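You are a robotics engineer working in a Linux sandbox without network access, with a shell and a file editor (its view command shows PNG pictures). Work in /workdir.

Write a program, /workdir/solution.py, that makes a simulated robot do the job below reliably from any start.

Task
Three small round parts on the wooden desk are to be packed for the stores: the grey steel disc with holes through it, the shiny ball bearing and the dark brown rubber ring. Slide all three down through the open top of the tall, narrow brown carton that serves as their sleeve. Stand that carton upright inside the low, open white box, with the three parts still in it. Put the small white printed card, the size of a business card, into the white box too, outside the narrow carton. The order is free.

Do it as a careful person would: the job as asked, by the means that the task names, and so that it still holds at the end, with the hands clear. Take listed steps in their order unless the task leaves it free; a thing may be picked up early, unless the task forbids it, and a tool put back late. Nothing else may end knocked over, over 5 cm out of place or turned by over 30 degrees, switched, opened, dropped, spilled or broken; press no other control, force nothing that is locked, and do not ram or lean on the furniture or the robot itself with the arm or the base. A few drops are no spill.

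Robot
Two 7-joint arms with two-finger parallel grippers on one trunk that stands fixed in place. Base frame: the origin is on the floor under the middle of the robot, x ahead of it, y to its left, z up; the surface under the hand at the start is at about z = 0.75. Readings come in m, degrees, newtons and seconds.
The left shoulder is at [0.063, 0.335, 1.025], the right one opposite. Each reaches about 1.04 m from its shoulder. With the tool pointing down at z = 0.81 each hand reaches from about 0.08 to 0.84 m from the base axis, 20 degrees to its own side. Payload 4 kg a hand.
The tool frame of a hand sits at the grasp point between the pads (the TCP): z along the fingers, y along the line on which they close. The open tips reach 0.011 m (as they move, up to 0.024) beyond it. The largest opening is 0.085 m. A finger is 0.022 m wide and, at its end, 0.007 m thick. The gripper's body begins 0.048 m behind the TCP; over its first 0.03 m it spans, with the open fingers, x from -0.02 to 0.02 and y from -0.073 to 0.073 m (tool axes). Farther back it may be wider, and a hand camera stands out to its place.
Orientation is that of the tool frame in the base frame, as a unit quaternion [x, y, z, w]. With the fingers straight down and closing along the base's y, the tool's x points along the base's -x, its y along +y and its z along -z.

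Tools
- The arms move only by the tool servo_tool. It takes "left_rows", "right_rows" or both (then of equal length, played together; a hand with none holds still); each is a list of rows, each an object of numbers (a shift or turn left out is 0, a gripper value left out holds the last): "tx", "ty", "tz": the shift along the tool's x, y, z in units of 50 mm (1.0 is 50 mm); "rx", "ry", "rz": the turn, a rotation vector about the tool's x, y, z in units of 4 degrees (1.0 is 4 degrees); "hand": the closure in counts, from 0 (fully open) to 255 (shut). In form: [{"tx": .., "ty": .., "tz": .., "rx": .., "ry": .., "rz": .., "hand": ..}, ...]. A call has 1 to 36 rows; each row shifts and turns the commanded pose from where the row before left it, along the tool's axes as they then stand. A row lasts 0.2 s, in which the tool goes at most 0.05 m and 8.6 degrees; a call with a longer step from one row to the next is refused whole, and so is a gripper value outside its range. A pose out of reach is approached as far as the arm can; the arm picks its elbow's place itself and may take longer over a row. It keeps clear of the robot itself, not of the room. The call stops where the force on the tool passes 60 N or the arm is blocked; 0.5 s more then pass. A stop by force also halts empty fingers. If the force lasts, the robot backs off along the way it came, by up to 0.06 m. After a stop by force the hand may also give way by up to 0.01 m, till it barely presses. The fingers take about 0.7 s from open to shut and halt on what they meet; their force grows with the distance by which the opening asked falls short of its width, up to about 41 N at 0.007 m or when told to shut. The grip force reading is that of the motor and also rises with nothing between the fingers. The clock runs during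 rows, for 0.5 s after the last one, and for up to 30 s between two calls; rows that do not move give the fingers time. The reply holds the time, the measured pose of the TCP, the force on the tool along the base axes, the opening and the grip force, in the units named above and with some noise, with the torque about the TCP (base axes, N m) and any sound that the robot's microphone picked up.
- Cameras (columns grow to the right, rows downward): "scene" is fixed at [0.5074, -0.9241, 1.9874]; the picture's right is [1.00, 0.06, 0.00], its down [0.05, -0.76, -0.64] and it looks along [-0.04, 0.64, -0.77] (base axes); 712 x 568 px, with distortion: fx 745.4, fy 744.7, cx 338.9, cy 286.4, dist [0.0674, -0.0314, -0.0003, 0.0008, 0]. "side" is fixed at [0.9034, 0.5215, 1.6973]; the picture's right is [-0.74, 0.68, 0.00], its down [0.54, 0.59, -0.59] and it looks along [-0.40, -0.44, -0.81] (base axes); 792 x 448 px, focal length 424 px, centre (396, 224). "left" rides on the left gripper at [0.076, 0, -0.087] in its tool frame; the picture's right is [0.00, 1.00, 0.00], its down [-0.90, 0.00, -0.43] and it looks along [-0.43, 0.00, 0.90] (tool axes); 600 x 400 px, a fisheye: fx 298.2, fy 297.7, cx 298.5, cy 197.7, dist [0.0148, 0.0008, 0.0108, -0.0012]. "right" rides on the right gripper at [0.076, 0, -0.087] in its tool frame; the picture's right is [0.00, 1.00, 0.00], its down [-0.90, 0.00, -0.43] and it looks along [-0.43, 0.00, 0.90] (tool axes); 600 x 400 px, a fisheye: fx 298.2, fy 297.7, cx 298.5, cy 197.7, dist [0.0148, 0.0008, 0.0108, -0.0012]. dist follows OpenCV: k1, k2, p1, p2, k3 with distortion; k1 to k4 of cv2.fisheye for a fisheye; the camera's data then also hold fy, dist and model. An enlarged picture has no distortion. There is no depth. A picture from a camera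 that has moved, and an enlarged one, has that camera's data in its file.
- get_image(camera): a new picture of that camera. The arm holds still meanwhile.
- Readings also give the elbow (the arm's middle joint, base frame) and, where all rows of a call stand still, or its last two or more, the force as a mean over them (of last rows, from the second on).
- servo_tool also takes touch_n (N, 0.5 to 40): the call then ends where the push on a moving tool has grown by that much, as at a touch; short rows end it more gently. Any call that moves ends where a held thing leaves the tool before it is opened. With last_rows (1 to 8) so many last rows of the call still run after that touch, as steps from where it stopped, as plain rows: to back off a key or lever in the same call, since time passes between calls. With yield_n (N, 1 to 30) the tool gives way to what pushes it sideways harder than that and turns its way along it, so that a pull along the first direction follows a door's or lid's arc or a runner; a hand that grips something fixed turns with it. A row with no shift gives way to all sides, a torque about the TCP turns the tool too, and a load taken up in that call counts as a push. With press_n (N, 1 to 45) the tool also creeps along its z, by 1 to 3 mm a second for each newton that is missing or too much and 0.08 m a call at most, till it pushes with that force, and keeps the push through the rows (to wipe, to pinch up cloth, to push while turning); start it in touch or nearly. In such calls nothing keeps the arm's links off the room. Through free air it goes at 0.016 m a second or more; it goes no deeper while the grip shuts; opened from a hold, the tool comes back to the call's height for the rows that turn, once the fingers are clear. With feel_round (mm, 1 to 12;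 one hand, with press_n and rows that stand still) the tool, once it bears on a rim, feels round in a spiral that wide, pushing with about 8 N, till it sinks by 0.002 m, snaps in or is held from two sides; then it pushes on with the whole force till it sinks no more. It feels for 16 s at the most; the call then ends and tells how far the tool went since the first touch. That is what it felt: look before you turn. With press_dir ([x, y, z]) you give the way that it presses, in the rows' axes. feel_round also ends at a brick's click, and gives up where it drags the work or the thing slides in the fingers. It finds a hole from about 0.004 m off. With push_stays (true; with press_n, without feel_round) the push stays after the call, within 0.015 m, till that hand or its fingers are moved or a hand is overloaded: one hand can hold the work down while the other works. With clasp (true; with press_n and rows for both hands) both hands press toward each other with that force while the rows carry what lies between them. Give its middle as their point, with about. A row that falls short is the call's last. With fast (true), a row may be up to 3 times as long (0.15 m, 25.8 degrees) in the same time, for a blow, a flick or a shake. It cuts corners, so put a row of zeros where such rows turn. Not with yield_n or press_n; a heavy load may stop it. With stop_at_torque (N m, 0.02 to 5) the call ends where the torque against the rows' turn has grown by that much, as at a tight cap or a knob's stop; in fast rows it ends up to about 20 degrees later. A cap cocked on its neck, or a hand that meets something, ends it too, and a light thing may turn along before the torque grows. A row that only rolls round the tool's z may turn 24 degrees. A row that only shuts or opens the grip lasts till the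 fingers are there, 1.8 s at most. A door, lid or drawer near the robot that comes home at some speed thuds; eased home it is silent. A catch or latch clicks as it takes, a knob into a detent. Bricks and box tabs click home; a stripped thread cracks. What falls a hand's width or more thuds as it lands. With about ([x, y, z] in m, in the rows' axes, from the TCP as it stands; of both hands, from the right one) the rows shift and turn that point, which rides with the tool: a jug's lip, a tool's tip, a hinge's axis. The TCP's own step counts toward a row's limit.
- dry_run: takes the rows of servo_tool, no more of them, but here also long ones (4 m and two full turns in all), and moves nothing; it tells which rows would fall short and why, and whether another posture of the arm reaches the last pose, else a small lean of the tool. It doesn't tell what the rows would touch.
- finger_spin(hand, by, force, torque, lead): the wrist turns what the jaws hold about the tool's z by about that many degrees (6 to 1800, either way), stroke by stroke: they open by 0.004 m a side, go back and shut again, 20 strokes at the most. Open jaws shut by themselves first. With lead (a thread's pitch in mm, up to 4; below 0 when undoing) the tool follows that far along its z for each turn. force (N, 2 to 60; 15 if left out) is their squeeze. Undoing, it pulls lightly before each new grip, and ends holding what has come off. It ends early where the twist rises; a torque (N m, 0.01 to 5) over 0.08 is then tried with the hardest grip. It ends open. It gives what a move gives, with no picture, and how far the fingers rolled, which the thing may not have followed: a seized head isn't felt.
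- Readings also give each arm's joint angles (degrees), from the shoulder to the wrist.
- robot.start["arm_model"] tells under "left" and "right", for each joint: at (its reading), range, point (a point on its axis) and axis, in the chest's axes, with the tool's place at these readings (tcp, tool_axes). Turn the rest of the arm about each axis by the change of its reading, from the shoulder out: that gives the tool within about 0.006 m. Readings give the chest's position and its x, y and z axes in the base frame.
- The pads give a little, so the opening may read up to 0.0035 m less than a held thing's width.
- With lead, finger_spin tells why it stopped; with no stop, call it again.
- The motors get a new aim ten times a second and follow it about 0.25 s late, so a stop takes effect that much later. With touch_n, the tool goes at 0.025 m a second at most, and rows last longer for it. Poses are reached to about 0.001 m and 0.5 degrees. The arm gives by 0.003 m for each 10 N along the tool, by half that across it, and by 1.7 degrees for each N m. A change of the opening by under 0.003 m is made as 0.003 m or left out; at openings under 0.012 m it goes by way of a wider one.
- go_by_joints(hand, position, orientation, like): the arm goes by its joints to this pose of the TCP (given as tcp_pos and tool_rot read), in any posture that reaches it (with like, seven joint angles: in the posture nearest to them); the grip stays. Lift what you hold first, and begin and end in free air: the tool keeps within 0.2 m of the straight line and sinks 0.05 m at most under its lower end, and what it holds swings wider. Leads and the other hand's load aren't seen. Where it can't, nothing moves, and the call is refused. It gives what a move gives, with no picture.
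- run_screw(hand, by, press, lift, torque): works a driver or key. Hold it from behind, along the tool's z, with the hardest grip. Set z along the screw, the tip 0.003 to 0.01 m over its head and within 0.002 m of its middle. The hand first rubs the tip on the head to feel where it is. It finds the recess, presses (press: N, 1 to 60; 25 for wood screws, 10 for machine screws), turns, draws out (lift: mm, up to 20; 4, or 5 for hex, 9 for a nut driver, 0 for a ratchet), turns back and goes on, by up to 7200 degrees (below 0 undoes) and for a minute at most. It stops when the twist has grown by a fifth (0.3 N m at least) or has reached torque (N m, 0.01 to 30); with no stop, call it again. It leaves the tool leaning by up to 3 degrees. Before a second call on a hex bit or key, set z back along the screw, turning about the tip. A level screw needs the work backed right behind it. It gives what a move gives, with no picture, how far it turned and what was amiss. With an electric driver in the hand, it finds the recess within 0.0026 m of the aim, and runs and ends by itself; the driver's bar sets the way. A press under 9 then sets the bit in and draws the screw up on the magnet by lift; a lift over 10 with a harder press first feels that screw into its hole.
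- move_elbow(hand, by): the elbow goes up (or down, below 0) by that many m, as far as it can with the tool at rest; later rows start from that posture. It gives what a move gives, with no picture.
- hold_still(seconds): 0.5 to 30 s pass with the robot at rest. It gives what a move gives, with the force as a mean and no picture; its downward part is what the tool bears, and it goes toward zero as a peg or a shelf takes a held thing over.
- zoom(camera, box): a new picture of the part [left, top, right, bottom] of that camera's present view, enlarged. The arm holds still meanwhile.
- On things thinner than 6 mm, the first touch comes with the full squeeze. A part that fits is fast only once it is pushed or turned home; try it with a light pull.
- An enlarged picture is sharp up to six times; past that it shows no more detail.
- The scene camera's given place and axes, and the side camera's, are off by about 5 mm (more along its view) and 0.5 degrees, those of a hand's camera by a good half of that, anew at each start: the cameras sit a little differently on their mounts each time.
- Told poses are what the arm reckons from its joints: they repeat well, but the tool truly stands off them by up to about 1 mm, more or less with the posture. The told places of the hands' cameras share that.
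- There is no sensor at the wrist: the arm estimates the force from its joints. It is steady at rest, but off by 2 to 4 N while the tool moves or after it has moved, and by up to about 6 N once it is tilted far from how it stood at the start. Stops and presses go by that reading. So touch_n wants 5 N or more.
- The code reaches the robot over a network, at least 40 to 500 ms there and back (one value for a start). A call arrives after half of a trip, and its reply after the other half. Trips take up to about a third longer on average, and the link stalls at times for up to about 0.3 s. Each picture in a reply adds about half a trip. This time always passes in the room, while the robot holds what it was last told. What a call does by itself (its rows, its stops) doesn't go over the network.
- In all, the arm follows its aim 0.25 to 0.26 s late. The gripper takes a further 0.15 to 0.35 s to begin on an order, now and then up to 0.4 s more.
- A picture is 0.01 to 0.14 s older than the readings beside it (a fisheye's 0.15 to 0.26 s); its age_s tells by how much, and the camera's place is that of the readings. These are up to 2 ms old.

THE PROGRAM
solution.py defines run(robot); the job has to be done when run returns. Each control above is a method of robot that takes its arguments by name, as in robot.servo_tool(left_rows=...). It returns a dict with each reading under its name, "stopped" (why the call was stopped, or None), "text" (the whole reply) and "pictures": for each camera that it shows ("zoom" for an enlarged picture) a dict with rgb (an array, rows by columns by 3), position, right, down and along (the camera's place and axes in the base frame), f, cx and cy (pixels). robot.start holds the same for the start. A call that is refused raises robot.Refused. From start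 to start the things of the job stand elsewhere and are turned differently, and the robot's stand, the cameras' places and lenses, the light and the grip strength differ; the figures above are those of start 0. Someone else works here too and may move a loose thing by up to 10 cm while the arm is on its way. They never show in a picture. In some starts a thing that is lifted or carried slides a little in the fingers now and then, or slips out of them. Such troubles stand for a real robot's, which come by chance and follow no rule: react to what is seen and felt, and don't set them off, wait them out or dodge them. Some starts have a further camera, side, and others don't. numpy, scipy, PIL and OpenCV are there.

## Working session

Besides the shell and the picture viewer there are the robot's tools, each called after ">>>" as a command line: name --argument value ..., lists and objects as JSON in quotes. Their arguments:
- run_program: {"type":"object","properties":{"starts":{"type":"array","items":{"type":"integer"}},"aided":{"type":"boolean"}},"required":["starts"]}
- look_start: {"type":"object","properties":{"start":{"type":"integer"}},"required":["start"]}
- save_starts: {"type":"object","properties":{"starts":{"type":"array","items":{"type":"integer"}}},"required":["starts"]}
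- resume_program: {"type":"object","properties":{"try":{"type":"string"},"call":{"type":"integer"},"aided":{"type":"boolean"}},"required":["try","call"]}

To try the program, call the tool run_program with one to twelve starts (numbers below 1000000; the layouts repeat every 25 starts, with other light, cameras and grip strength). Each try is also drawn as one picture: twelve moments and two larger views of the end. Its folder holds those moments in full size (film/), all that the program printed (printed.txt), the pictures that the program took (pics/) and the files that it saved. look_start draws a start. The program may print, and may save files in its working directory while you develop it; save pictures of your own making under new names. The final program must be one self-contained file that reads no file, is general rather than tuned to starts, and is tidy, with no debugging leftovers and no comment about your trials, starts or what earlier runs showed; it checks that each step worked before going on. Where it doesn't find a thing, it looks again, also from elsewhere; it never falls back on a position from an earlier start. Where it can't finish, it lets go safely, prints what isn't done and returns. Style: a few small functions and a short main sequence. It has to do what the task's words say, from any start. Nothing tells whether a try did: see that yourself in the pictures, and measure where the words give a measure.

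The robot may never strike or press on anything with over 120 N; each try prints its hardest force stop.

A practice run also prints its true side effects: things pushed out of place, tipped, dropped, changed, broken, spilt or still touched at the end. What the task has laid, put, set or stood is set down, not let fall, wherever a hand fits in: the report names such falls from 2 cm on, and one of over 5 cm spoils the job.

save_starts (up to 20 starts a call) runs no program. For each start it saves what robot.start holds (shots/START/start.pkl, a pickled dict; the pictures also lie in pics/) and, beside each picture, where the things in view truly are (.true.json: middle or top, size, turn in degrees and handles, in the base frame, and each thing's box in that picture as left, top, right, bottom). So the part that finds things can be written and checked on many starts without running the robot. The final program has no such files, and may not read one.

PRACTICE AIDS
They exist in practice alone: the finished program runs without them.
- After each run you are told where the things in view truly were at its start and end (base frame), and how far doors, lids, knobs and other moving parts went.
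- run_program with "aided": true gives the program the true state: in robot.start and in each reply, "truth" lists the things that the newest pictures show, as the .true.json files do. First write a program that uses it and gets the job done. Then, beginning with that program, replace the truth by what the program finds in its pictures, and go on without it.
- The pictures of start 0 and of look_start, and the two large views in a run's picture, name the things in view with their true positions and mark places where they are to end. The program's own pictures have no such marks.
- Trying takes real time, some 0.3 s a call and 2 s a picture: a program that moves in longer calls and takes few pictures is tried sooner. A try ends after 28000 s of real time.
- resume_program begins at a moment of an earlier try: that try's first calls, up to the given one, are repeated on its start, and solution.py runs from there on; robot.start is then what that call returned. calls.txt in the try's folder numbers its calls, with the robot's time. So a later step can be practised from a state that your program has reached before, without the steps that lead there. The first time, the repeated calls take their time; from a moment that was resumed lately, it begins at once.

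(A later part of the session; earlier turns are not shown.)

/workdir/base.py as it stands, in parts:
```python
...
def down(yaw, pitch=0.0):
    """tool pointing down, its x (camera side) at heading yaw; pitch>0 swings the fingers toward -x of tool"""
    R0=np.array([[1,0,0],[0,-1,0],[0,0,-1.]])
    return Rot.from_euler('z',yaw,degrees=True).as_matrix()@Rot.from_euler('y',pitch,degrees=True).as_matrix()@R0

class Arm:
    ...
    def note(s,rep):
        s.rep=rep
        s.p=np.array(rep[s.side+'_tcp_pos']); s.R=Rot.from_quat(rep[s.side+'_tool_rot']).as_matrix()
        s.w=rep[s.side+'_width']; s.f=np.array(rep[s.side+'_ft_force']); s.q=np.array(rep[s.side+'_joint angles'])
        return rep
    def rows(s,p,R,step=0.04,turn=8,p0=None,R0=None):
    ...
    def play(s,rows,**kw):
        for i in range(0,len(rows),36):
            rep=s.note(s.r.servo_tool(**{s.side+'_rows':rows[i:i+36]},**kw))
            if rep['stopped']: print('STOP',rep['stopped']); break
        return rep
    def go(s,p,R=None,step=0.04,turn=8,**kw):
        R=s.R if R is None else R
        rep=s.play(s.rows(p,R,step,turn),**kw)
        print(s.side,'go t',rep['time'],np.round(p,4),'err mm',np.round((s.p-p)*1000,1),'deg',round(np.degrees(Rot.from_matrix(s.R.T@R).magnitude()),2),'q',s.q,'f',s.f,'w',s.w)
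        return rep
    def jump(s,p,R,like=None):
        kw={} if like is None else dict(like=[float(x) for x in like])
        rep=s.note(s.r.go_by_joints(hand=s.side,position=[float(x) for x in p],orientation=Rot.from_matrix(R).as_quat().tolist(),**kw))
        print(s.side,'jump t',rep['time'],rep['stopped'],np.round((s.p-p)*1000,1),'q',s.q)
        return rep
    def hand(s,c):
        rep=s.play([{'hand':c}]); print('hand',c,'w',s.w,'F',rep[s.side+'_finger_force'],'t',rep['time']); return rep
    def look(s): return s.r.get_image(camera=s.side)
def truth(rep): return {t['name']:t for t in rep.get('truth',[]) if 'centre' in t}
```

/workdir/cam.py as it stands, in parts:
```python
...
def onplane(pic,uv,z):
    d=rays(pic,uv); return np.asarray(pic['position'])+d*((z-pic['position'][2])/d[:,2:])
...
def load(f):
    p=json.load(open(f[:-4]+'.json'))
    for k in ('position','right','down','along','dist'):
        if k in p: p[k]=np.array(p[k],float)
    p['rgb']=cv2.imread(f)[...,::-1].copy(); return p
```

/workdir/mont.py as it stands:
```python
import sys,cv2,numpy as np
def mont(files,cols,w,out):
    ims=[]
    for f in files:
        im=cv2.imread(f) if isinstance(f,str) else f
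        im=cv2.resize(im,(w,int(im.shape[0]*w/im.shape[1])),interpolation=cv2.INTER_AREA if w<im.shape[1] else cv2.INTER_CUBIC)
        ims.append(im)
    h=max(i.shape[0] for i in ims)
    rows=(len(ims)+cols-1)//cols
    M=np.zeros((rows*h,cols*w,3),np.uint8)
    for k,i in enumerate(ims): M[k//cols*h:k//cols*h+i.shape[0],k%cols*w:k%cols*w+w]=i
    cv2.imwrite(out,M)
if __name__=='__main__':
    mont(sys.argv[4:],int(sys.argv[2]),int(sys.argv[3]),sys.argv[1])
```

View /workdir/v/a.jpg

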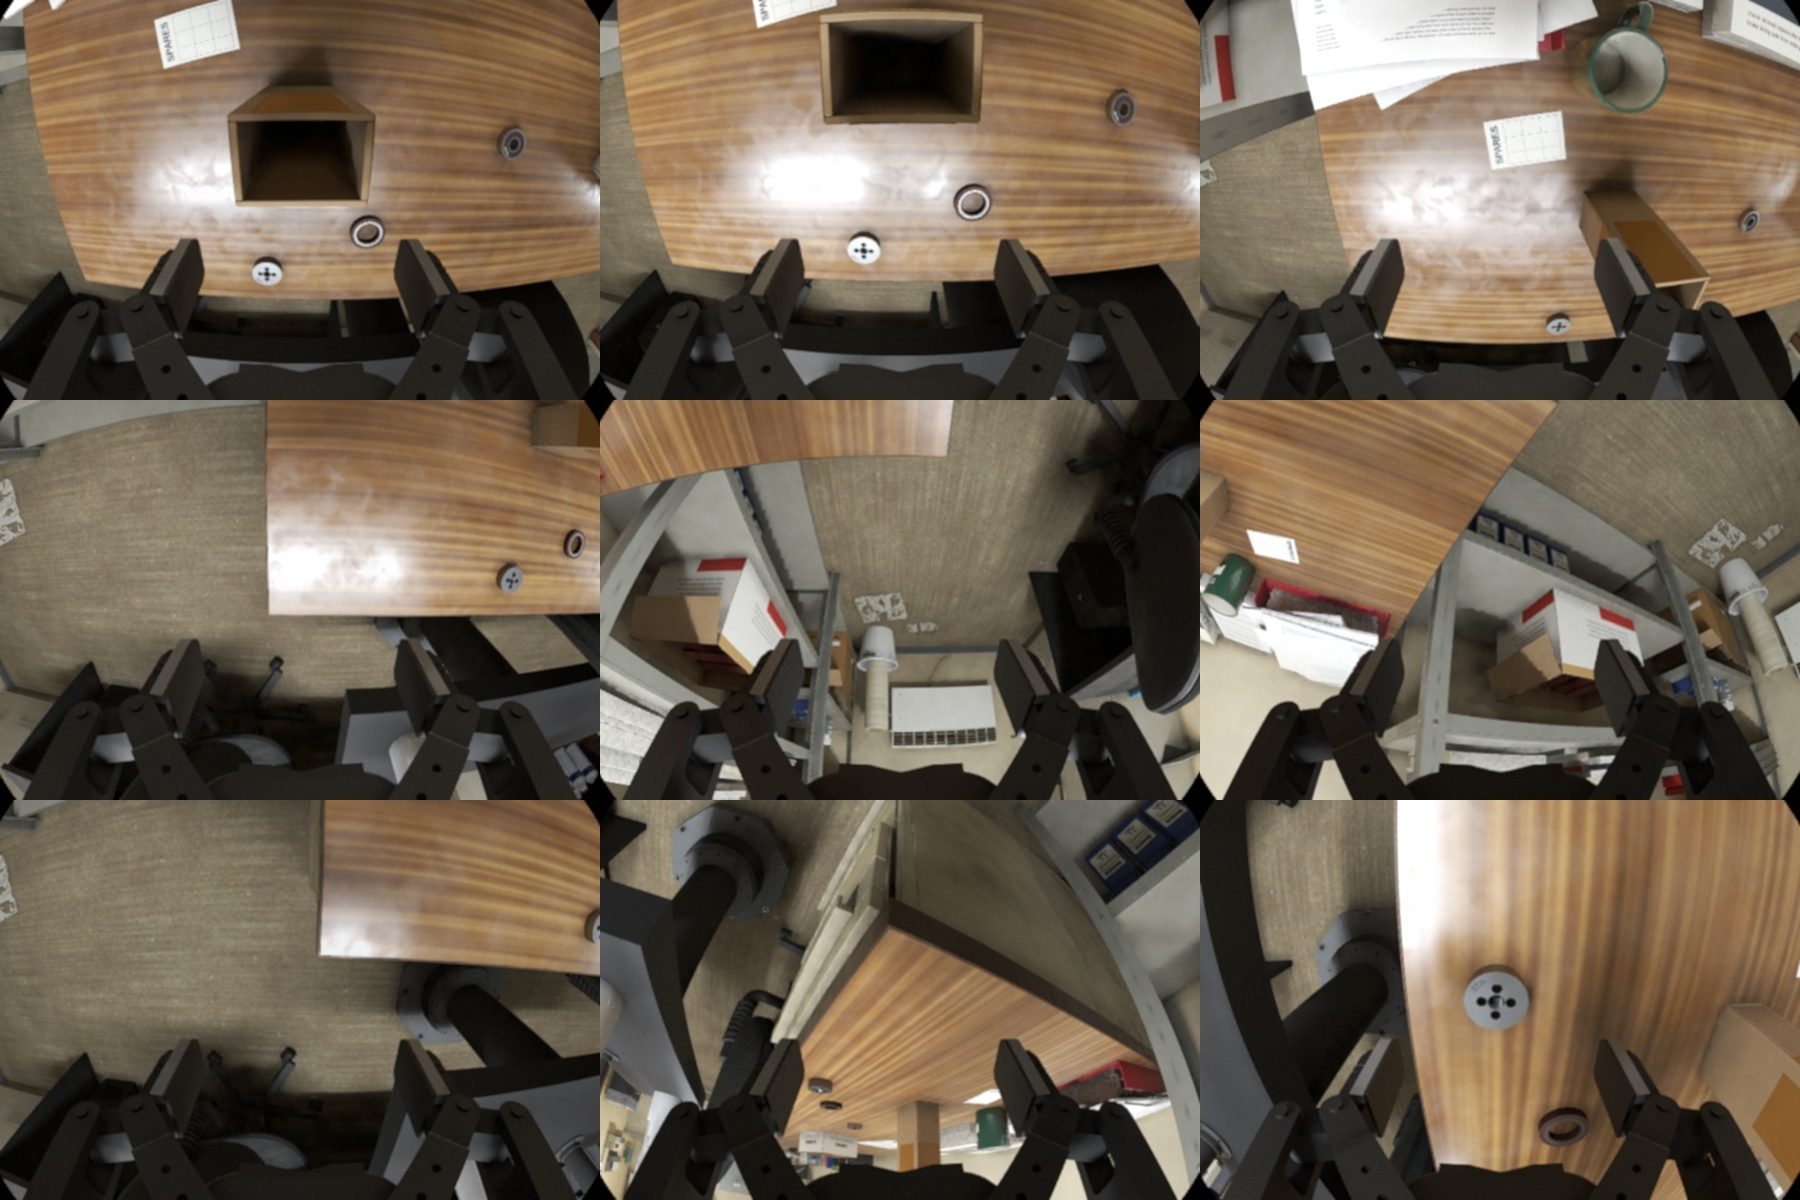

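View /workdir/v/b.jpg

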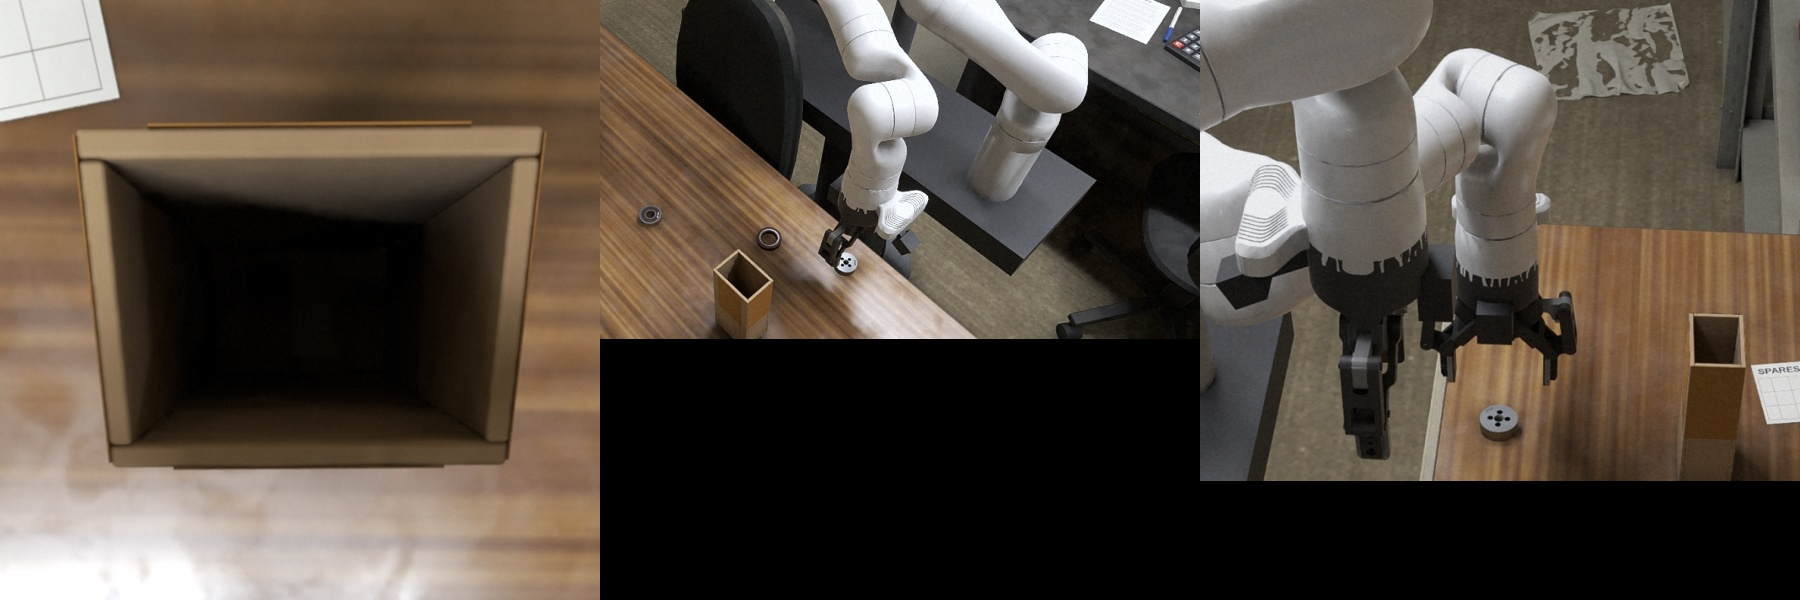

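```bash
cd /workdir; cat > kin.py <<'E'
import numpy as np
from scipy.spatial.transform import Rotation as Rot
LIM=np.array([[-175,175],[-126,126],[-175,175],[2,145],[-175,175],[-117,117],[-175,175.]])
def postures(side,p,R):
    sg=1 if side=='left' else -1
    S=np.array([0.06,0.33*sg,1.025]); a,b,c=0.4208,0.3143,0.3095
    W=np.asarray(p)-c*R[:,2]-S; d=np.linalg.norm(W)
    if d>a+b-0.003 or d<0.25: return None
    u=W/d; up=np.array([0,0,1.])-u[2]*u; up/=np.linalg.norm(up); sd=np.cross(up,u)
    sw=np.radians(np.arange(-90,91,7.5))[:,None]
    n=np.cos(sw)*up+np.sin(sw)*sd
    al=np.arccos((a*a+d*d-b*b)/(2*a*d)); bend=np.pi-np.arccos((a*a+b*b-d*d)/(2*a*b))
    z=np.cos(al)*u+np.sin(al)*n; y=np.cross(n,u)
    U=Rot.from_matrix(np.stack([np.cross(y,z),y,z],-1))
    w=((U*Rot.from_euler('y',bend)).inv()*Rot.from_matrix(R@np.diag([-1,-1,1.]))).as_euler('ZYZ',degrees=True)
    q=np.c_[U.as_euler('ZYZ',degrees=True),np.full(len(w),np.degrees(bend)),w]
    q=np.r_[q,q*[1,1,1,1,1,-1,1]+[0,0,0,0,180,0,180]]
    q=(q*[-sg,1,sg,1,sg,1,sg]+180)%360-180
    m=np.minimum(q-LIM[:,0],LIM[:,1]-q).min(1)
    return q,m,np.tile(np.degrees(sw[:,0]),2),np.tile(S+a*z,(2,1))
def best(side,p,R):
    r=postures(side,p,R)
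    if r is None: return None,-99,0
    q,m,sw,E=r; i=np.argmax(np.minimum(m,20)-0.12*abs(sw)-0.02*abs(q[:,4])); return q[i],m[i],sw[i]
def level(head,dip,flip=1):
    h=np.radians(head); d=np.radians(dip)
    z=np.array([np.cos(h)*np.cos(d),np.sin(h)*np.cos(d),-np.sin(d)]); x=flip*np.array([-np.sin(h),np.cos(h),0])
    return np.c_[x,np.cross(z,x),z]
E
python3 -W ignore -c "
from kin import *; from base import down; from tab import truth
np.set_printoptions(precision=0,suppress=True,linewidth=200)
print(best('left',[0.3367,0.1668,1.2182],down(180)),best('right',[0.3592,-0.1142,1.1717],down(180)))
for s in (0,1,5,7,8,11,14,19,20,22):
    c=truth(s)['supplier card']; yaw=c['yaw']-9.7; Rz=Rot.from_euler('z',yaw,degrees=True).as_matrix()
    K=np.array(c['centre'])+Rz@[-0.342,0.241,0]
    print(s,np.round(K*1000),yaw)
    for dip in (0,10,20):
      print('  dip',dip,[(h,*[(int(best('left',K+Rz@[0.03,0.01,0],level(h+yaw,dip,f))[1]),int(best('left',K+Rz@[0.03,0.01,0],level(h+yaw,dip,f))[2])) for f in (1,)]) for h in (-15,-30,-45,-60,-75,-90)])
"
```

```text
(array([ 31.,   2.,   0.,  72.,   0., 105., 149.]), np.float64(11.823608038168857), np.float64(0.0)) (array([ 36.,   8.,   0.,  75.,   0.,  97., 144.]), np.float64(19.81917755119963), np.float64(0.0))
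0 [356. 575. 750.] -0.6999999999999993
  dip 0 [(-15, (29, 0)), (-30, (27, 0)), (-45, (20, 0)), (-60, (20, 22)), (-75, (9, 45)), (-90, (-9, 29))]
  dip 10 [(-15, (29, 0)), (-30, (36, 0)), (-45, (29, 0)), (-60, (19, 0)), (-75, (18, 37)), (-90, (1, 29))]
  dip 20 [(-15, (24, 0)), (-30, (37, 0)), (-45, (38, 0)), (-60, (29, 0)), (-75, (21, 7)), (-90, (12, 22))]
1 [389. 543. 750.] 3.3000000000000007
  dip 0 [(-15, (27, 0)), (-30, (29, 0)), (-45, (24, 0)), (-60, (20, 7)), (-75, (19, 45)), (-90, (1, 37))]
  dip 10 [(-15, (22, 0)), (-30, (35, 0)), (-45, (34, 0)), (-60, (25, 0)), (-75, (21, 14)), (-90, (11, 37))]
  dip 20 [(-15, (17, 0)), (-30, (30, 0)), (-45, (43, 0)), (-60, (35, 0)), (-75, (25, 0)), (-90, (19, 22))]
5 [469. 358. 750.] -4.699999999999999
  dip 0 [(-15, (18, 14)), (-30, (24, 0)), (-45, (28, 0)), (-60, (25, 0)), (-75, (22, 7)), (-90, (20, 37))]
  dip 10 [(-15, (10, 0)), (-30, (21, 0)), (-45, (33, 0)), (-60, (35, 0)), (-75, (27, 0)), (-90, (20, 7))]
  dip 20 [(-15, (5, 0)), (-30, (15, 0)), (-45, (28, 0)), (-60, (42, 0)), (-75, (36, 0)), (-90, (26, 0))]
7 [300. 500. 750.] 7.300000000000001
  dip 0 [(-15, (20, 0)), (-30, (30, 0)), (-45, (31, 0)), (-60, (24, 0)), (-75, (20, 7)), (-90, (17, 37))]
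  dip 10 [(-15, (13, 0)), (-30, (24, 0)), (-45, (35, 0)), (-60, (34, 0)), (-75, (26, 0)), (-90, (20, 7))]
  dip 20 [(-15, (6, 0)), (-30, (17, 0)), (-45, (29, 0)), (-60, (40, 0)), (-75, (35, 0)), (-90, (27, 0))]
8 [311. 546. 750.] 6.300000000000001
  dip 0 [(-15, (27, 0)), (-30, (31, 0)), (-45, (26, 0)), (-60, (22, 7)), (-75, (19, 29)), (-90, (7, 37))]
  dip 10 [(-15, (20, 0)), (-30, (32, 0)), (-45, (35, 0)), (-60, (27, 0)), (-75, (21, 7)), (-90, (16, 29))]
  dip 20 [(-15, (14, 0)), (-30, (26, 0)), (-45, (38, 0)), (-60, (37, 0)), (-75, (28, 0)), (-90, (19, 0))]
11 [482. 447. 750.] -6.699999999999999
  dip 0 [(-15, (21, 0)), (-30, (27, 0)), (-45, (25, 0)), (-60, (22, 7)), (-75, (20, 37)), (-90, (0, 45))]
  dip 10 [(-15, (22, 0)), (-30, (35, 0)), (-45, (35, 0)), (-60, (27, 0)), (-75, (19, 7)), (-90, (10, 37))]
  dip 20 [(-15, (17, 0)), (-30, (30, 0)), (-45, (44, 0)), (-60, (36, 0)), (-75, (25, 0)), (-90, (20, 29))]
14 [447. 465. 750.] 1.3000000000000007
  dip 0 [(-15, (19, 0)), (-30, (27, 0)), (-45, (27, 0)), (-60, (21, 0)), (-75, (19, 14)), (-90, (12, 52))]
  dip 10 [(-15, (16, 0)), (-30, (28, 0)), (-45, (37, 0)), (-60, (31, 0)), (-75, (21, 0)), (-90, (19, 29))]
  dip 20 [(-15, (11, 0)), (-30, (23, 0)), (-45, (36, 0)), (-60, (40, 0)), (-75, (31, 0)), (-90, (19, 0))]
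19 [433. 502. 750.] 0.3000000000000007
  dip 0 [(-15, (23, 0)), (-30, (28, 0)), (-45, (25, 0)), (-60, (22, 7)), (-75, (21, 37)), (-90, (3, 45))]
  dip 10 [(-15, (21, 0)), (-30, (33, 0)), (-45, (35, 0)), (-60, (27, 0)), (-75, (20, 7)), (-90, (13, 37))]
  dip 20 [(-15, (15, 0)), (-30, (28, 0)), (-45, (42, 0)), (-60, (37, 0)), (-75, (26, 0)), (-90, (19, 14))]
20 [313. 358. 750.] 4.300000000000001
  dip 0 [(-15, (9, 0)), (-30, (15, 0)), (-45, (23, 0)), (-60, (32, 0)), (-75, (32, 0)), (-90, (24, 0))]
  dip 10 [(-15, (-99, 0)), (-30, (6, 0)), (-45, (15, 0)), (-60, (25, 0)), (-75, (35, 0)), (-90, (34, 0))]
  dip 20 [(-15, (-99, 0)), (-30, (-99, 0)), (-45, (8, 0)), (-60, (19, 0)), (-75, (29, 0)), (-90, (39, 0))]
22 [438. 493. 750.] 1.3000000000000007
  dip 0 [(-15, (22, 0)), (-30, (28, 0)), (-45, (26, 0)), (-60, (19, 0)), (-75, (21, 29)), (-90, (6, 45))]
  dip 10 [(-15, (19, 0)), (-30, (31, 0)), (-45, (36, 0)), (-60, (28, 0)), (-75, (22, 7)), (-90, (16, 45))]
  dip 20 [(-15, (14, 0)), (-30, (26, 0)), (-45, (40, 0)), (-60, (38, 0)), (-75, (28, 0)), (-90, (19, 7))]
```

```bash
cd /workdir; cat > e2.py <<'E'
def cnt(w): return float(np.clip(255*(1-w/0.0855),0,255))
def run(robot):
    L=Arm(robot,'left',robot.start); R=Arm(robot,'right',robot.start)
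    T=truth(robot.start); c=T['supplier card']; yaw=c['yaw']-9.7; Rz=Rot.from_euler('z',yaw,degrees=True).as_matrix()
    C=np.array(c['centre']); K=C+Rz@[-0.342,0.241,0]
    p=K+Rz@[0.1,-0.1,0.25]; O=down(90)
    L.jump(p,O,best('left',p,O)[0])
    for w in (0.085,0.06,0.04,0.02,0.0):
        L.hand(cnt(w)); L.go([p[0],p[1],0.78],O); L.go([p[0],p[1],0.755],O,step=0.001,touch_n=6)
        rep=L.note(robot.hold_still(seconds=0.5)); print('   touch',w,L.p,L.f)
        L.go([p[0],p[1],0.79],O)
    O=down(c['yaw']+0); L.hand(cnt(0.03))
    L.go([p[0],p[1],0.95],O)
    L.go(C+[0,0,0.2],O); L.look()
    L.go(C+[0,0,0.1],O); L.look()
    O=down(c['yaw']+90);L.go(C+[0,0,0.1],O); L.look()
    L.go(C+[0,0,0.032],O); L.go(C+[0,0,0.015],O,step=0.001,touch_n=6); L.look()
    z=L.p[2]
    G=K+Rz@[0.07,-0.04,0]; G[2]=z
    rep=L.go((L.p+G)/2,O,step=0.012,press_n=7); print(rep['text'][-300:]); print(truth(L.look())['supplier card'])
    G[2]=L.p[2]
    rep=L.go(G,down(yaw+120),step=0.012,press_n=7); print(truth(L.look())['supplier card'])
    L.go(G+[0,0,0.08]); print(truth(L.look())['supplier card'])
E
cat base.py kin.py e2.py > solution.py
```

```text
(no output)
```

>>> run_program --starts '[2]' --aided true

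```text
start 2: the program ran to its end; ended at 73 s after 43 calls; force stops 0; side effects: none; picture: runs/004_start2/film.png
truly, at the start (base frame, m): threading die middle [0.57, 0.042, 0.757], turned 99.0 degrees; narrow carton middle [0.494, 0.173, 0.835], turned 85.0 degrees; ball bearing middle [0.48, 0.091, 0.756], turned -72.0 degrees; oil seal middle [0.637, -0.227, 0.754], turned -62.0 degrees; small white box top [0.494, -0.193, 0.754], turned 32.0 degrees; supplier card middle [0.765, 0.22, 0.75], turned 4.0 degrees; small white box middle [0.494, -0.193, 0.785], turned 32.0 degrees
truly, at the end (base frame, m): threading die middle [0.57, 0.042, 0.757], turned 99.0 degrees; narrow carton middle [0.494, 0.173, 0.835], turned 85.0 degrees; ball bearing middle [0.48, 0.091, 0.756], turned -72.0 degrees; oil seal middle [0.637, -0.227, 0.754], turned -62.0 degrees; small white box top [0.494, -0.193, 0.754], turned 32.0 degrees; supplier card middle [0.55, 0.44, 0.75], turned 25.0 degrees; small white box middle [0.494, -0.193, 0.785], turned 32.0 degrees; far pedestal top drawer middle [0.582, 0.264, 0.578], slid to 0.02 (shut 0.0, open 0.4)
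truly, parts that move: far pedestal top drawer slides from 0 (shut) to 400 (open) mm: 20 at the start, 20 to 20 on the way, 20 at the end; far pedestal middle drawer slides from 0 (shut) to 400 (open) mm: 0 at the start, 0 to 0 on the way, 0 at the end
 18.8] deg 0.3 q [ -4.7  43.2   3.2  98.9  -3.9  38.  -79.9] f [-0.4 -0.1  1.8] w 0.0
   touch 0.0 [0.5389 0.3839 0.7739] [-0.1 -0.1  1.2]
left go t 49.3 [0.5382 0.3843 0.79  ] err mm [-0.8 -0.9  0.4] deg 0.16 q [ -4.   41.3   3.8  98.7  -3.6  40.  -80.4] f [-0.7  1.2 -0.2] w 0.0
hand 165.5263157894737 w 0.03 F 0.1 t 50.7
left go t 53.6 [0.5382 0.3843 0.95  ] err mm [0.7 1.  0.6] deg 0.35 q [-20.3  30.  -21.1  86.9  11.3  65.2  -6.7] f [-0.6  0.2  0.8] w 0.03
left go t 56.1 [0.765 0.22  0.95 ] err mm [-14.1   9.4  -1.5] deg 0.4 q [  8.   70.6 -14.5   2.8  14.5 106.5 -12.9] f [-1.   0.4 -0.2] w 0.03
left go t 57.7 [0.765 0.22  0.85 ] err mm [0.  0.3 0. ] deg 0.33 q [  7.6  72.   -8.8  17.6   8.3  90.6 -14. ] f [-1.4  1.3  0.9] w 0.03
left go t 60.7 [0.765 0.22  0.85 ] err mm [ 0.1 -0.2  1.1] deg 0.52 q [   8.8   70.7    0.2   20.    -0.3   89.  -103. ] f [-0.4  0.9  1.3] w 0.03
left go t 61.8 [0.765 0.22  0.782] err mm [-0.2  0.2  0.4] deg 0.29 q [   8.7   73.9    0.3   25.3   -0.5   81.1 -102.7] f [0.1 0.6 1.6] w 0.03
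STOP stopped in row 13 (left hand): the force on the tool changed by as much as was asked; the commanded pose now lies on the row's line, as far along as the tool got
left go t 64.8 [0.765 0.22  0.765] err mm [0.2 0.  9.5] deg 0.29 q [   8.8   74.5    0.4   25.3   -0.5   80.5 -102.7] f [-0.3  1.1  2.7] w 0.03
left go t 68.5 [0.6398 0.3335 0.7745] err mm [ 1.6 -0.6 -0.8] deg 0.72 q [ -0.6  52.5  -0.3  76.4   0.2  50.5 -93.3] f [ 2.9 -1.7  6.9] w 0.0305
ger_force: 0.1
right_joint angles: [13.2, 5.2, -22.2, 80.7, 1.9, 94.5, 144.9]
right_elbow: [0.0962, -0.3281, 1.444]
left joints allow a turn about the tool's z of: [310.0, -120.0]
chest position: [-0.0002, -0.0002, 1.0248]
chest axes: [[1.0, 0.0, 0.0001], [0.0, 1.0, 0.0001], [-0.0001, -0.0001, 1.0]]
{'name': 'supplier card', 'centre': [0.662, 0.322, 0.75], 'size': [0.055, 0.085, 0.001], 'yaw': 3.0, 'tilt': 0, 'foot_top_z': [0.75, 0.751]}
left go t 72.1 [0.5143 0.447  0.7737] err mm [-1.7  0.2  0.5] deg 0.37 q [-11.8  42.1   4.5 101.6  -5.2  36.8 -94.9] f [ 1.4 -1.2  7.2] w 0.03
{'name': 'supplier card', 'centre': [0.551, 0.439, 0.75], 'size': [0.055, 0.085, 0.001], 'yaw': 25.0, 'tilt': 0, 'foot_top_z': [0.75, 0.751]}
left go t 73.1 [0.5143 0.447  0.8537] err mm [-0.6  0.1 -1.9] deg 0.25 q [-10.5  34.3   6.2  97.9  -4.6  48.5 -95.6] f [-0.4  0.3 -0.3] w 0.03
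{'name': 'supplier card', 'centre': [0.55, 0.44, 0.75], 'size': [0.055, 0.085, 0.001], 'yaw': 25.0, 'tilt': 0, 'foot_top_z': [0.75, 0.751]}
```

```bash
cd /workdir; D=$(ls -d runs/* | tail -1); cut -c1-200 $D/printed.txt | grep -v "^left go.*0.7[89] *\]" | head -40;  python3 mont.py v/a.jpg 3 600 $(ls $D/pics/*_left.png | tail -6); tail -3 $D/calls.txt
```

```text
left jump t 12.3 None [ 0.3  0.3 -0.3] q [ -4.7  25.7   3.1  81.9  -1.4  72.7 -82. ]
hand 1.4912280701754526 w 0.0851 F 0.0 t 13.1
STOP stopped in row 24 (left hand): the force on the tool changed by as much as was asked; the commanded pose now lies on the row's line, as far along as the tool got
left go t 20.4 [0.5382 0.3843 0.755 ] err mm [0.5 0.2 5.8] deg 0.34 q [ -5.1  44.7   2.3  99.1  -2.5  36.3 -81.5] f [-0.4  2.3  3.3] w 0.0851
   touch 0.085 [0.5388 0.3845 0.7608] [-0.4  2.1  3. ]
hand 76.05263157894738 w 0.0605 F 0.2 t 23.4
STOP stopped in row 15 (left hand): the force on the tool changed by as much as was asked; the commanded pose now lies on the row's line, as far along as the tool got
left go t 27.8 [0.5382 0.3843 0.755 ] err mm [ 0.4  0.3 13.6] deg 0.36 q [ -5.   43.8   2.5  99.   -2.7  37.3 -80.8] f [-1.2  0.1  3.6] w 0.0605
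   touch 0.06 [0.5386 0.3847 0.7686] [-1.3  0.   3.3]
hand 135.70175438596493 w 0.0403 F 0.2 t 30.7
STOP stopped in row 13 (left hand): the force on the tool changed by as much as was asked; the commanded pose now lies on the row's line, as far along as the tool got
left go t 34.7 [0.5382 0.3843 0.755 ] err mm [ 0.2 -0.2 17.3] deg 0.23 q [ -4.7  43.4   2.9  99.   -3.1  37.7 -80.5] f [-0.8  1.5  2.4] w 0.0403
   touch 0.04 [0.5385 0.3841 0.7723] [-0.6  1.5  2.3]
hand 195.35087719298247 w 0.0204 F 0.1 t 37.6
STOP stopped in row 11 (left hand): the force on the tool changed by as much as was asked; the commanded pose now lies on the row's line, as far along as the tool got
left go t 41.1 [0.5382 0.3843 0.755 ] err mm [-0.1  0.1 19.1] deg 0.3 q [ -4.8  43.3   3.   98.7  -3.5  38.4 -80.1] f [-1.1  1.9  3.8] w 0.0204
   touch 0.02 [0.5382 0.3843 0.7741] [-0.8  2.   3.4]
hand 255.0 w 0.0 F 22.0 t 44.0
STOP stopped in row 11 (left hand): the force on the tool changed by as much as was asked; the commanded pose now lies on the row's line, as far along as the tool got
left go t 47.5 [0.5382 0.3843 0.755 ] err mm [ 0.6 -0.4 18.8] deg 0.3 q [ -4.7  43.2   3.2  98.9  -3.9  38.  -79.9] f [-0.4 -0.1  1.8] w 0.0
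   touch 0.0 [0.5389 0.3839 0.7739] [-0.1 -0.1  1.2]
hand 165.5263157894737 w 0.03 F 0.1 t 50.7
left go t 53.6 [0.5382 0.3843 0.95  ] err mm [0.7 1.  0.6] deg 0.35 q [-20.3  30.  -21.1  86.9  11.3  65.2  -6.7] f [-0.6  0.2  0.8] w 0.03
left go t 56.1 [0.765 0.22  0.95 ] err mm [-14.1   9.4  -1.5] deg 0.4 q [  8.   70.6 -14.5   2.8  14.5 106.5 -12.9] f [-1.   0.4 -0.2] w 0.03
left go t 57.7 [0.765 0.22  0.85 ] err mm [0.  0.3 0. ] deg 0.33 q [  7.6  72.   -8.8  17.6   8.3  90.6 -14. ] f [-1.4  1.3  0.9] w 0.03
left go t 60.7 [0.765 0.22  0.85 ] err mm [ 0.1 -0.2  1.1] deg 0.52 q [   8.8   70.7    0.2   20.    -0.3   89.  -103. ] f [-0.4  0.9  1.3] w 0.03
left go t 61.8 [0.765 0.22  0.782] err mm [-0.2  0.2  0.4] deg 0.29 q [   8.7   73.9    0.3   25.3   -0.5   81.1 -102.7] f [0.1 0.6 1.6] w 0.03
STOP stopped in row 13 (left hand): the force on the tool changed by as much as was asked; the commanded pose now lies on the row's line, as far along as the tool got
left go t 64.8 [0.765 0.22  0.765] err mm [0.2 0.  9.5] deg 0.29 q [   8.8   74.5    0.4   25.3   -0.5   80.5 -102.7] f [-0.3  1.1  2.7] w 0.03
left go t 68.5 [0.6398 0.3335 0.7745] err mm [ 1.6 -0.6 -0.8] deg 0.72 q [ -0.6  52.5  -0.3  76.4   0.2  50.5 -93.3] f [ 2.9 -1.7  6.9] w 0.0305
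ger_force: 0.1
right_joint angles: [13.2, 5.2, -22.2, 80.7, 1.9, 94.5, 144.9]
right_elbow: [0.0962, -0.3281, 1.444]
left joints allow a turn about the tool's z of: [310.0, -120.0]
chest position: [-0.0002, -0.0002, 1.0248]
chest axes: [[1.0, 0.0, 0.0001], [0.0, 1.0, 0.0001], [-0.0001, -0.0001, 1.0]]
{'name': 'supplier card', 'centre': [0.662, 0.322, 0.75], 'size': [0.055, 0.085, 0.001], 'yaw': 3.0, 'tilt': 0, 'foot_top_z': [0.75, 0.751]}
left go t 72.1 [0.5143 0.447  0.7737] err mm [-1.7  0.2  0.5] deg 0.37 q [-11.8  42.1   4.5 101.6  -5.2  36.8 -94.9] f [ 1.4 -1.2  7.2] w 0.03
{'name': 'supplier card', 'centre': [0.551, 0.439, 0.75], 'size': [0.055, 0.085, 0.001], 'yaw': 25.0, 'tilt': 0, 'foot_top_z': [0.75, 0.751]}
left go t 73.1 [0.5143 0.447  0.8537] err mm [-0.6  0.1 -1.9] deg 0.25 q [-10.5  34.3   6.2  97.9  -4.6  48.5 -95.6] f [-0.4  0.3 -0.3] w 0.03
41 72.1 s get_image
42 73.1 s servo_tool
43 73.2 s get_image
```

View /workdir/v/a.jpg

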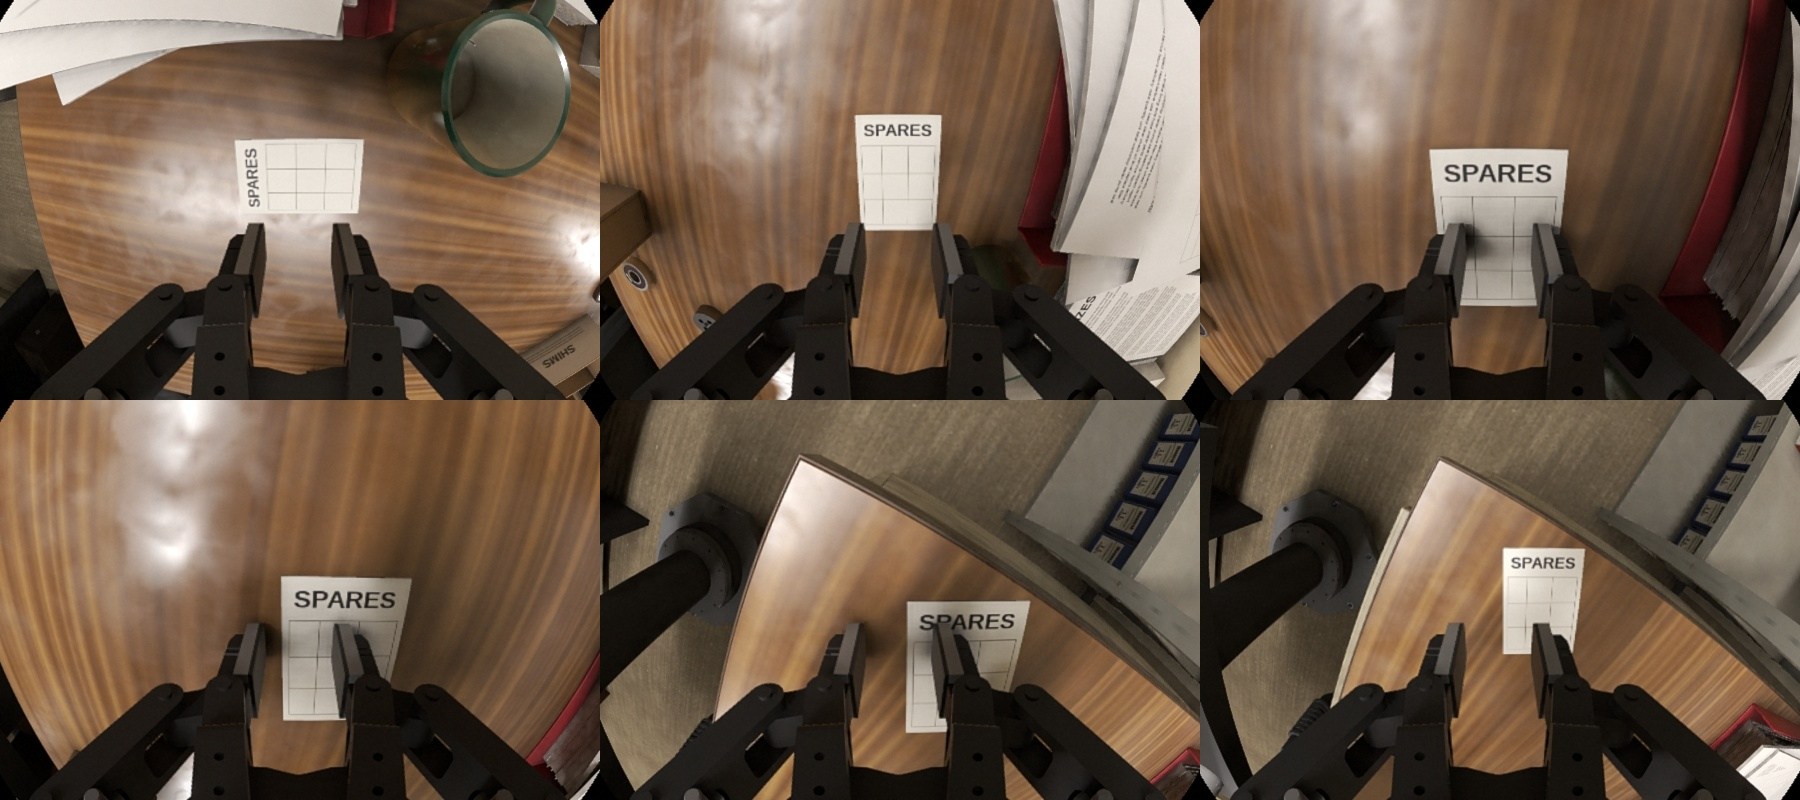

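```bash
cd /workdir; ls runs/004_start2/pics | tail -4; python3 -c "
from cam import *
import glob
p=load(sorted(glob.glob('runs/004_start2/pics/*_left.png'))[-1])
print(onplane(p,[[240,58],[400,161],[560,285],[170,200],[135,330]],0.75))
c=onplane(p,[[303,148],[385,149],[374,254],[303,254]],0.751); print(c,c.mean(0))
"
cat > e3.py <<'E'
def cnt(w): return float(np.clip(255*(1-w/0.0855),0,255))
def card(L):
    c=truth(L.look()).get('supplier card'); print('CARD',c); return c
def run(robot):
    L=Arm(robot,'left',robot.start); R=Arm(robot,'right',robot.start)
    c=card(L); yaw=-5.7; Rz=Rot.from_euler('z',yaw,degrees=True).as_matrix()
    K=np.array([0.765,0.22,0.75])+Rz@[-0.342,0.241,0]
    C=np.array(c['centre']); ax=lambda a:np.array([-np.sin(np.radians(a)),np.cos(np.radians(a)),0])
    O=down(c['yaw'],-15); L.hand(cnt(0.02)); tip=np.array([-0.011,0,0.0243])
    P=C-0.015*ax(c['yaw'])
    L.go(P-O@tip+[0,0,0.06],O); L.go(P-O@tip+[0,0,0.006],O)
    L.play([{}]*6,press_n=10,push_stays=True); print(L.p+O@tip,L.f); card(L)
    G=K+Rz@[0.07,-0.010,0]; O=down(yaw+30,-15); P=G-0.015*ax(yaw+30)-O@tip; P[2]=L.p[2]
    L.play([{}]*2+L.rows(P,O,0.006,2),press_n=10); print(L.p-P,L.f,G); card(L)
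    L.go(L.p+[0,0,0.1]); c=card(L)
    C=np.array(c['centre']); a=ax(c['yaw']); H=level(c['yaw']-90,0,1)
    P=C+a*(0.0425-0.018+0.0243)+[0,0,0.0008]
    L.go(L.p+[0,0,0.1])
    p=P+a*0.06+[0,0,0.15]; L.jump(p,H,best('left',p,H)[0]); L.hand(cnt(0.025)); card(L)
    L.go(P+a*0.06,H); card(L); L.go(P,H,step=0.015); L.go(P,H); card(L)
    L.hand(cnt(0.012)); L.hand(255); card(L)
    L.go(P+[0,0,0.01],H);L.go(P+[0,0,0.30],H); card(L)
    robot.get_image(camera='side')
E
cat base.py kin.py e3.py > solution.py
```

```text
050_left.json
050_left.png
052_left.json
052_left.png
[[0.44725308 0.50621473 0.75      ]
 [0.57018975 0.48877046 0.75      ]
 [0.84427994 0.45876448 0.75      ]
 [0.43236214 0.39337001 0.75      ]
 [0.42001681 0.21032293 0.75      ]]
[[0.50652068 0.46887075 0.751     ]
 [0.55586541 0.49152697 0.751     ]
 [0.59241145 0.41528044 0.751     ]
 [0.54131657 0.39304715 0.751     ]] [0.54902853 0.44218133 0.751     ]
```

>>> resume_program --try "004_start2" --call 43 --aided true

```text
start 2: the program ran to its end; ended at 101 s after 26 calls; force stops 0; side effects: supplier card is still touched; picture: runs/005_start2/film.png
truly, at the start (base frame, m): threading die middle [0.57, 0.042, 0.757], turned 99.0 degrees; narrow carton middle [0.494, 0.173, 0.835], turned 85.0 degrees; ball bearing middle [0.48, 0.091, 0.756], turned -72.0 degrees; oil seal middle [0.637, -0.227, 0.754], turned -62.0 degrees; small white box top [0.494, -0.193, 0.754], turned 32.0 degrees; supplier card middle [0.765, 0.22, 0.75], turned 4.0 degrees; small white box middle [0.494, -0.193, 0.785], turned 32.0 degrees
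truly, at the end (base frame, m): threading die middle [0.57, 0.042, 0.757], turned 99.0 degrees; narrow carton middle [0.494, 0.173, 0.835], turned 85.0 degrees; ball bearing middle [0.48, 0.091, 0.756], turned -72.0 degrees; oil seal middle [0.637, -0.227, 0.754], turned -62.0 degrees; small white box top [0.494, -0.193, 0.754], turned 32.0 degrees; supplier card middle [0.522, 0.45, 1.065], turned 22.0 degrees; small white box middle [0.494, -0.193, 0.785], turned 32.0 degrees
truly, parts that move: far pedestal top drawer slides from 0 (shut) to 400 (open) mm: 20 at the start, 20 to 20 on the way, 20 at the end; far pedestal middle drawer slides from 0 (shut) to 400 (open) mm: 0 at the start, 0 to 0 on the way, 0 at the end
9 10.6]
CARD {'name': 'supplier card', 'centre': [0.55, 0.44, 0.75], 'size': [0.055, 0.085, 0.001], 'yaw': 25.0, 'tilt': 0, 'foot_top_z': [0.75, 0.751]}
[ 0.0054878  -0.00198604  0.        ] [ 4.4 -3.8 10.8] [0.51728775 0.47687281 0.75      ]
CARD {'name': 'supplier card', 'centre': [0.522, 0.471, 0.75], 'size': [0.055, 0.085, 0.001], 'yaw': 24.0, 'tilt': 0, 'foot_top_z': [0.75, 0.751]}
left go t 84.3 [0.5329 0.463  0.8766] err mm [-4.7  2.5 -6.1] deg 0.73 q [-27.3  28.9 -17.4 108.6  21.9  30.8 -28.9] f [0.  0.1 0.7] w 0.0199
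CARD {'name': 'supplier card', 'centre': [0.521, 0.471, 0.75], 'size': [0.055, 0.085, 0.001], 'yaw': 24.0, 'tilt': 0, 'foot_top_z': [0.75, 0.751]}
left go t 85.7 [0.5282 0.4655 0.9705] err mm [ 0.5 -0.2 -0.3] deg 0.0 q [-31.2  20.5 -22.1  99.8  14.6  47.5 -21.5] f [ 0.4 -0.9 -0.8] w 0.0199
left jump t 89.9 None [-0.4  0.1  0.1] q [-74.7  77.6 -29.7  67.4 -39.5  97.8  45.1]
hand 180.43859649122808 w 0.0249 F 0.3 t 91.0
CARD {'name': 'supplier card', 'centre': [0.521, 0.471, 0.75], 'size': [0.055, 0.085, 0.001], 'yaw': 24.0, 'tilt': 0, 'foot_top_z': [0.75, 0.751]}
left go t 92.5 [0.4767 0.5704 0.7508] err mm [ 0.8 -0.6 -0.2] deg 0.27 q [-71.6  95.5 -26.4  52.7 -35.7  99.1  51.1] f [ 1.4 -2.9  2.2] w 0.0249
CARD {'name': 'supplier card', 'centre': [0.521, 0.471, 0.75], 'size': [0.055, 0.085, 0.001], 'yaw': 24.0, 'tilt': 0, 'foot_top_z': [0.75, 0.751]}
left go t 93.9 [0.5012 0.5156 0.7508] err mm [-2.5  8.7 -0.4] deg 0.77 q [-69.8  93.1 -27.4  62.2 -36.9  90.4  54.2] f [-5.  10.8  1.3] w 0.0252
left go t 94.7 [0.5012 0.5156 0.7508] err mm [-2.3  8.1 -1.6] deg 1.22 q [-69.8  92.8 -27.3  62.6 -36.9  89.8  54. ] f [-8.2 22.3 -1.5] w 0.0263
CARD {'name': 'supplier card', 'centre': [0.521, 0.471, 0.75], 'size': [0.055, 0.085, 0.001], 'yaw': 24.0, 'tilt': 0, 'foot_top_z': [0.75, 0.751]}
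hand 219.21052631578948 w 0.0132 F 5.5 t 95.9
hand 255 w 0.0011 F 22.7 t 97.2
CARD {'name': 'supplier card', 'centre': [0.521, 0.47, 0.751], 'size': [0.055, 0.085, 0.001], 'yaw': 23.0, 'tilt': 1, 'foot_top_z': [0.75, 0.752]}
left go t 98.1 [0.5012 0.5156 0.7608] err mm [-0.9  8.5 -9.8] deg 1.84 q [-69.9  92.1 -27.4  63.3 -36.8  89.1  54.3] f [ -8.3  33.5 -12.2] w 0.0011
left go t 100.4 [0.5012 0.5156 1.0508] err mm [  1.1 -10.6  11.4] deg 2.84 q [-74.2  60.7 -37.   80.4 -48.9  94.2  36.6] f [ 0.7 -1.7  1. ] w 0.0008
CARD {'name': 'supplier card', 'centre': [0.522, 0.45, 1.065], 'size': [0.055, 0.085, 0.001], 'yaw': 22.0, 'tilt': 3, 'foot_top_z': [1.062, 1.068]}
```

```bash
cd /workdir; D=$(ls -d runs/* | tail -1); echo $D; cut -c1-200 $D/printed.txt | head -14;  python3 mont.py v/a.jpg 3 600 $(ls $D/pics/*_left.png | tail -9); tail -3 $D/calls.txt
```

```text
runs/005_start2
CARD {'name': 'supplier card', 'centre': [0.55, 0.44, 0.75], 'size': [0.055, 0.085, 0.001], 'yaw': 25.0, 'tilt': 0, 'foot_top_z': [0.75, 0.751]}
hand 195.35087719298247 w 0.0199 F 0.1 t 74.5
left go t 77.6 [0.5603 0.4282 0.8363] err mm [0.2 0.8 0.4] deg 0.24 q [-17.1  34.2 -12.1 106.1  24.3  28.1 -37.6] f [0.2 0.1 1.4] w 0.0199
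left go t 78.5 [0.5603 0.4282 0.7823] err mm [-0.7 -0.3 -0.4] deg 0.4 q [-12.9  39.9  -6.3 109.   27.4  18.5 -41.4] f [0.5 1.7 1.4] w 0.0199
[0.55847036 0.42686758 0.75028099] [-1.9  0.9 10.6]
CARD {'name': 'supplier card', 'centre': [0.55, 0.44, 0.75], 'size': [0.055, 0.085, 0.001], 'yaw': 25.0, 'tilt': 0, 'foot_top_z': [0.75, 0.751]}
[ 0.0054878  -0.00198604  0.        ] [ 4.4 -3.8 10.8] [0.51728775 0.47687281 0.75      ]
CARD {'name': 'supplier card', 'centre': [0.522, 0.471, 0.75], 'size': [0.055, 0.085, 0.001], 'yaw': 24.0, 'tilt': 0, 'foot_top_z': [0.75, 0.751]}
left go t 84.3 [0.5329 0.463  0.8766] err mm [-4.7  2.5 -6.1] deg 0.73 q [-27.3  28.9 -17.4 108.6  21.9  30.8 -28.9] f [0.  0.1 0.7] w 0.0199
CARD {'name': 'supplier card', 'centre': [0.521, 0.471, 0.75], 'size': [0.055, 0.085, 0.001], 'yaw': 24.0, 'tilt': 0, 'foot_top_z': [0.75, 0.751]}
left go t 85.7 [0.5282 0.4655 0.9705] err mm [ 0.5 -0.2 -0.3] deg 0.0 q [-31.2  20.5 -22.1  99.8  14.6  47.5 -21.5] f [ 0.4 -0.9 -0.8] w 0.0199
left jump t 89.9 None [-0.4  0.1  0.1] q [-74.7  77.6 -29.7  67.4 -39.5  97.8  45.1]
hand 180.43859649122808 w 0.0249 F 0.3 t 91.0
CARD {'name': 'supplier card', 'centre': [0.521, 0.471, 0.75], 'size': [0.055, 0.085, 0.001], 'yaw': 24.0, 'tilt': 0, 'foot_top_z': [0.75, 0.751]}
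67 100.4 s servo_tool
68 100.4 s get_image
69 100.5 s get_image
```

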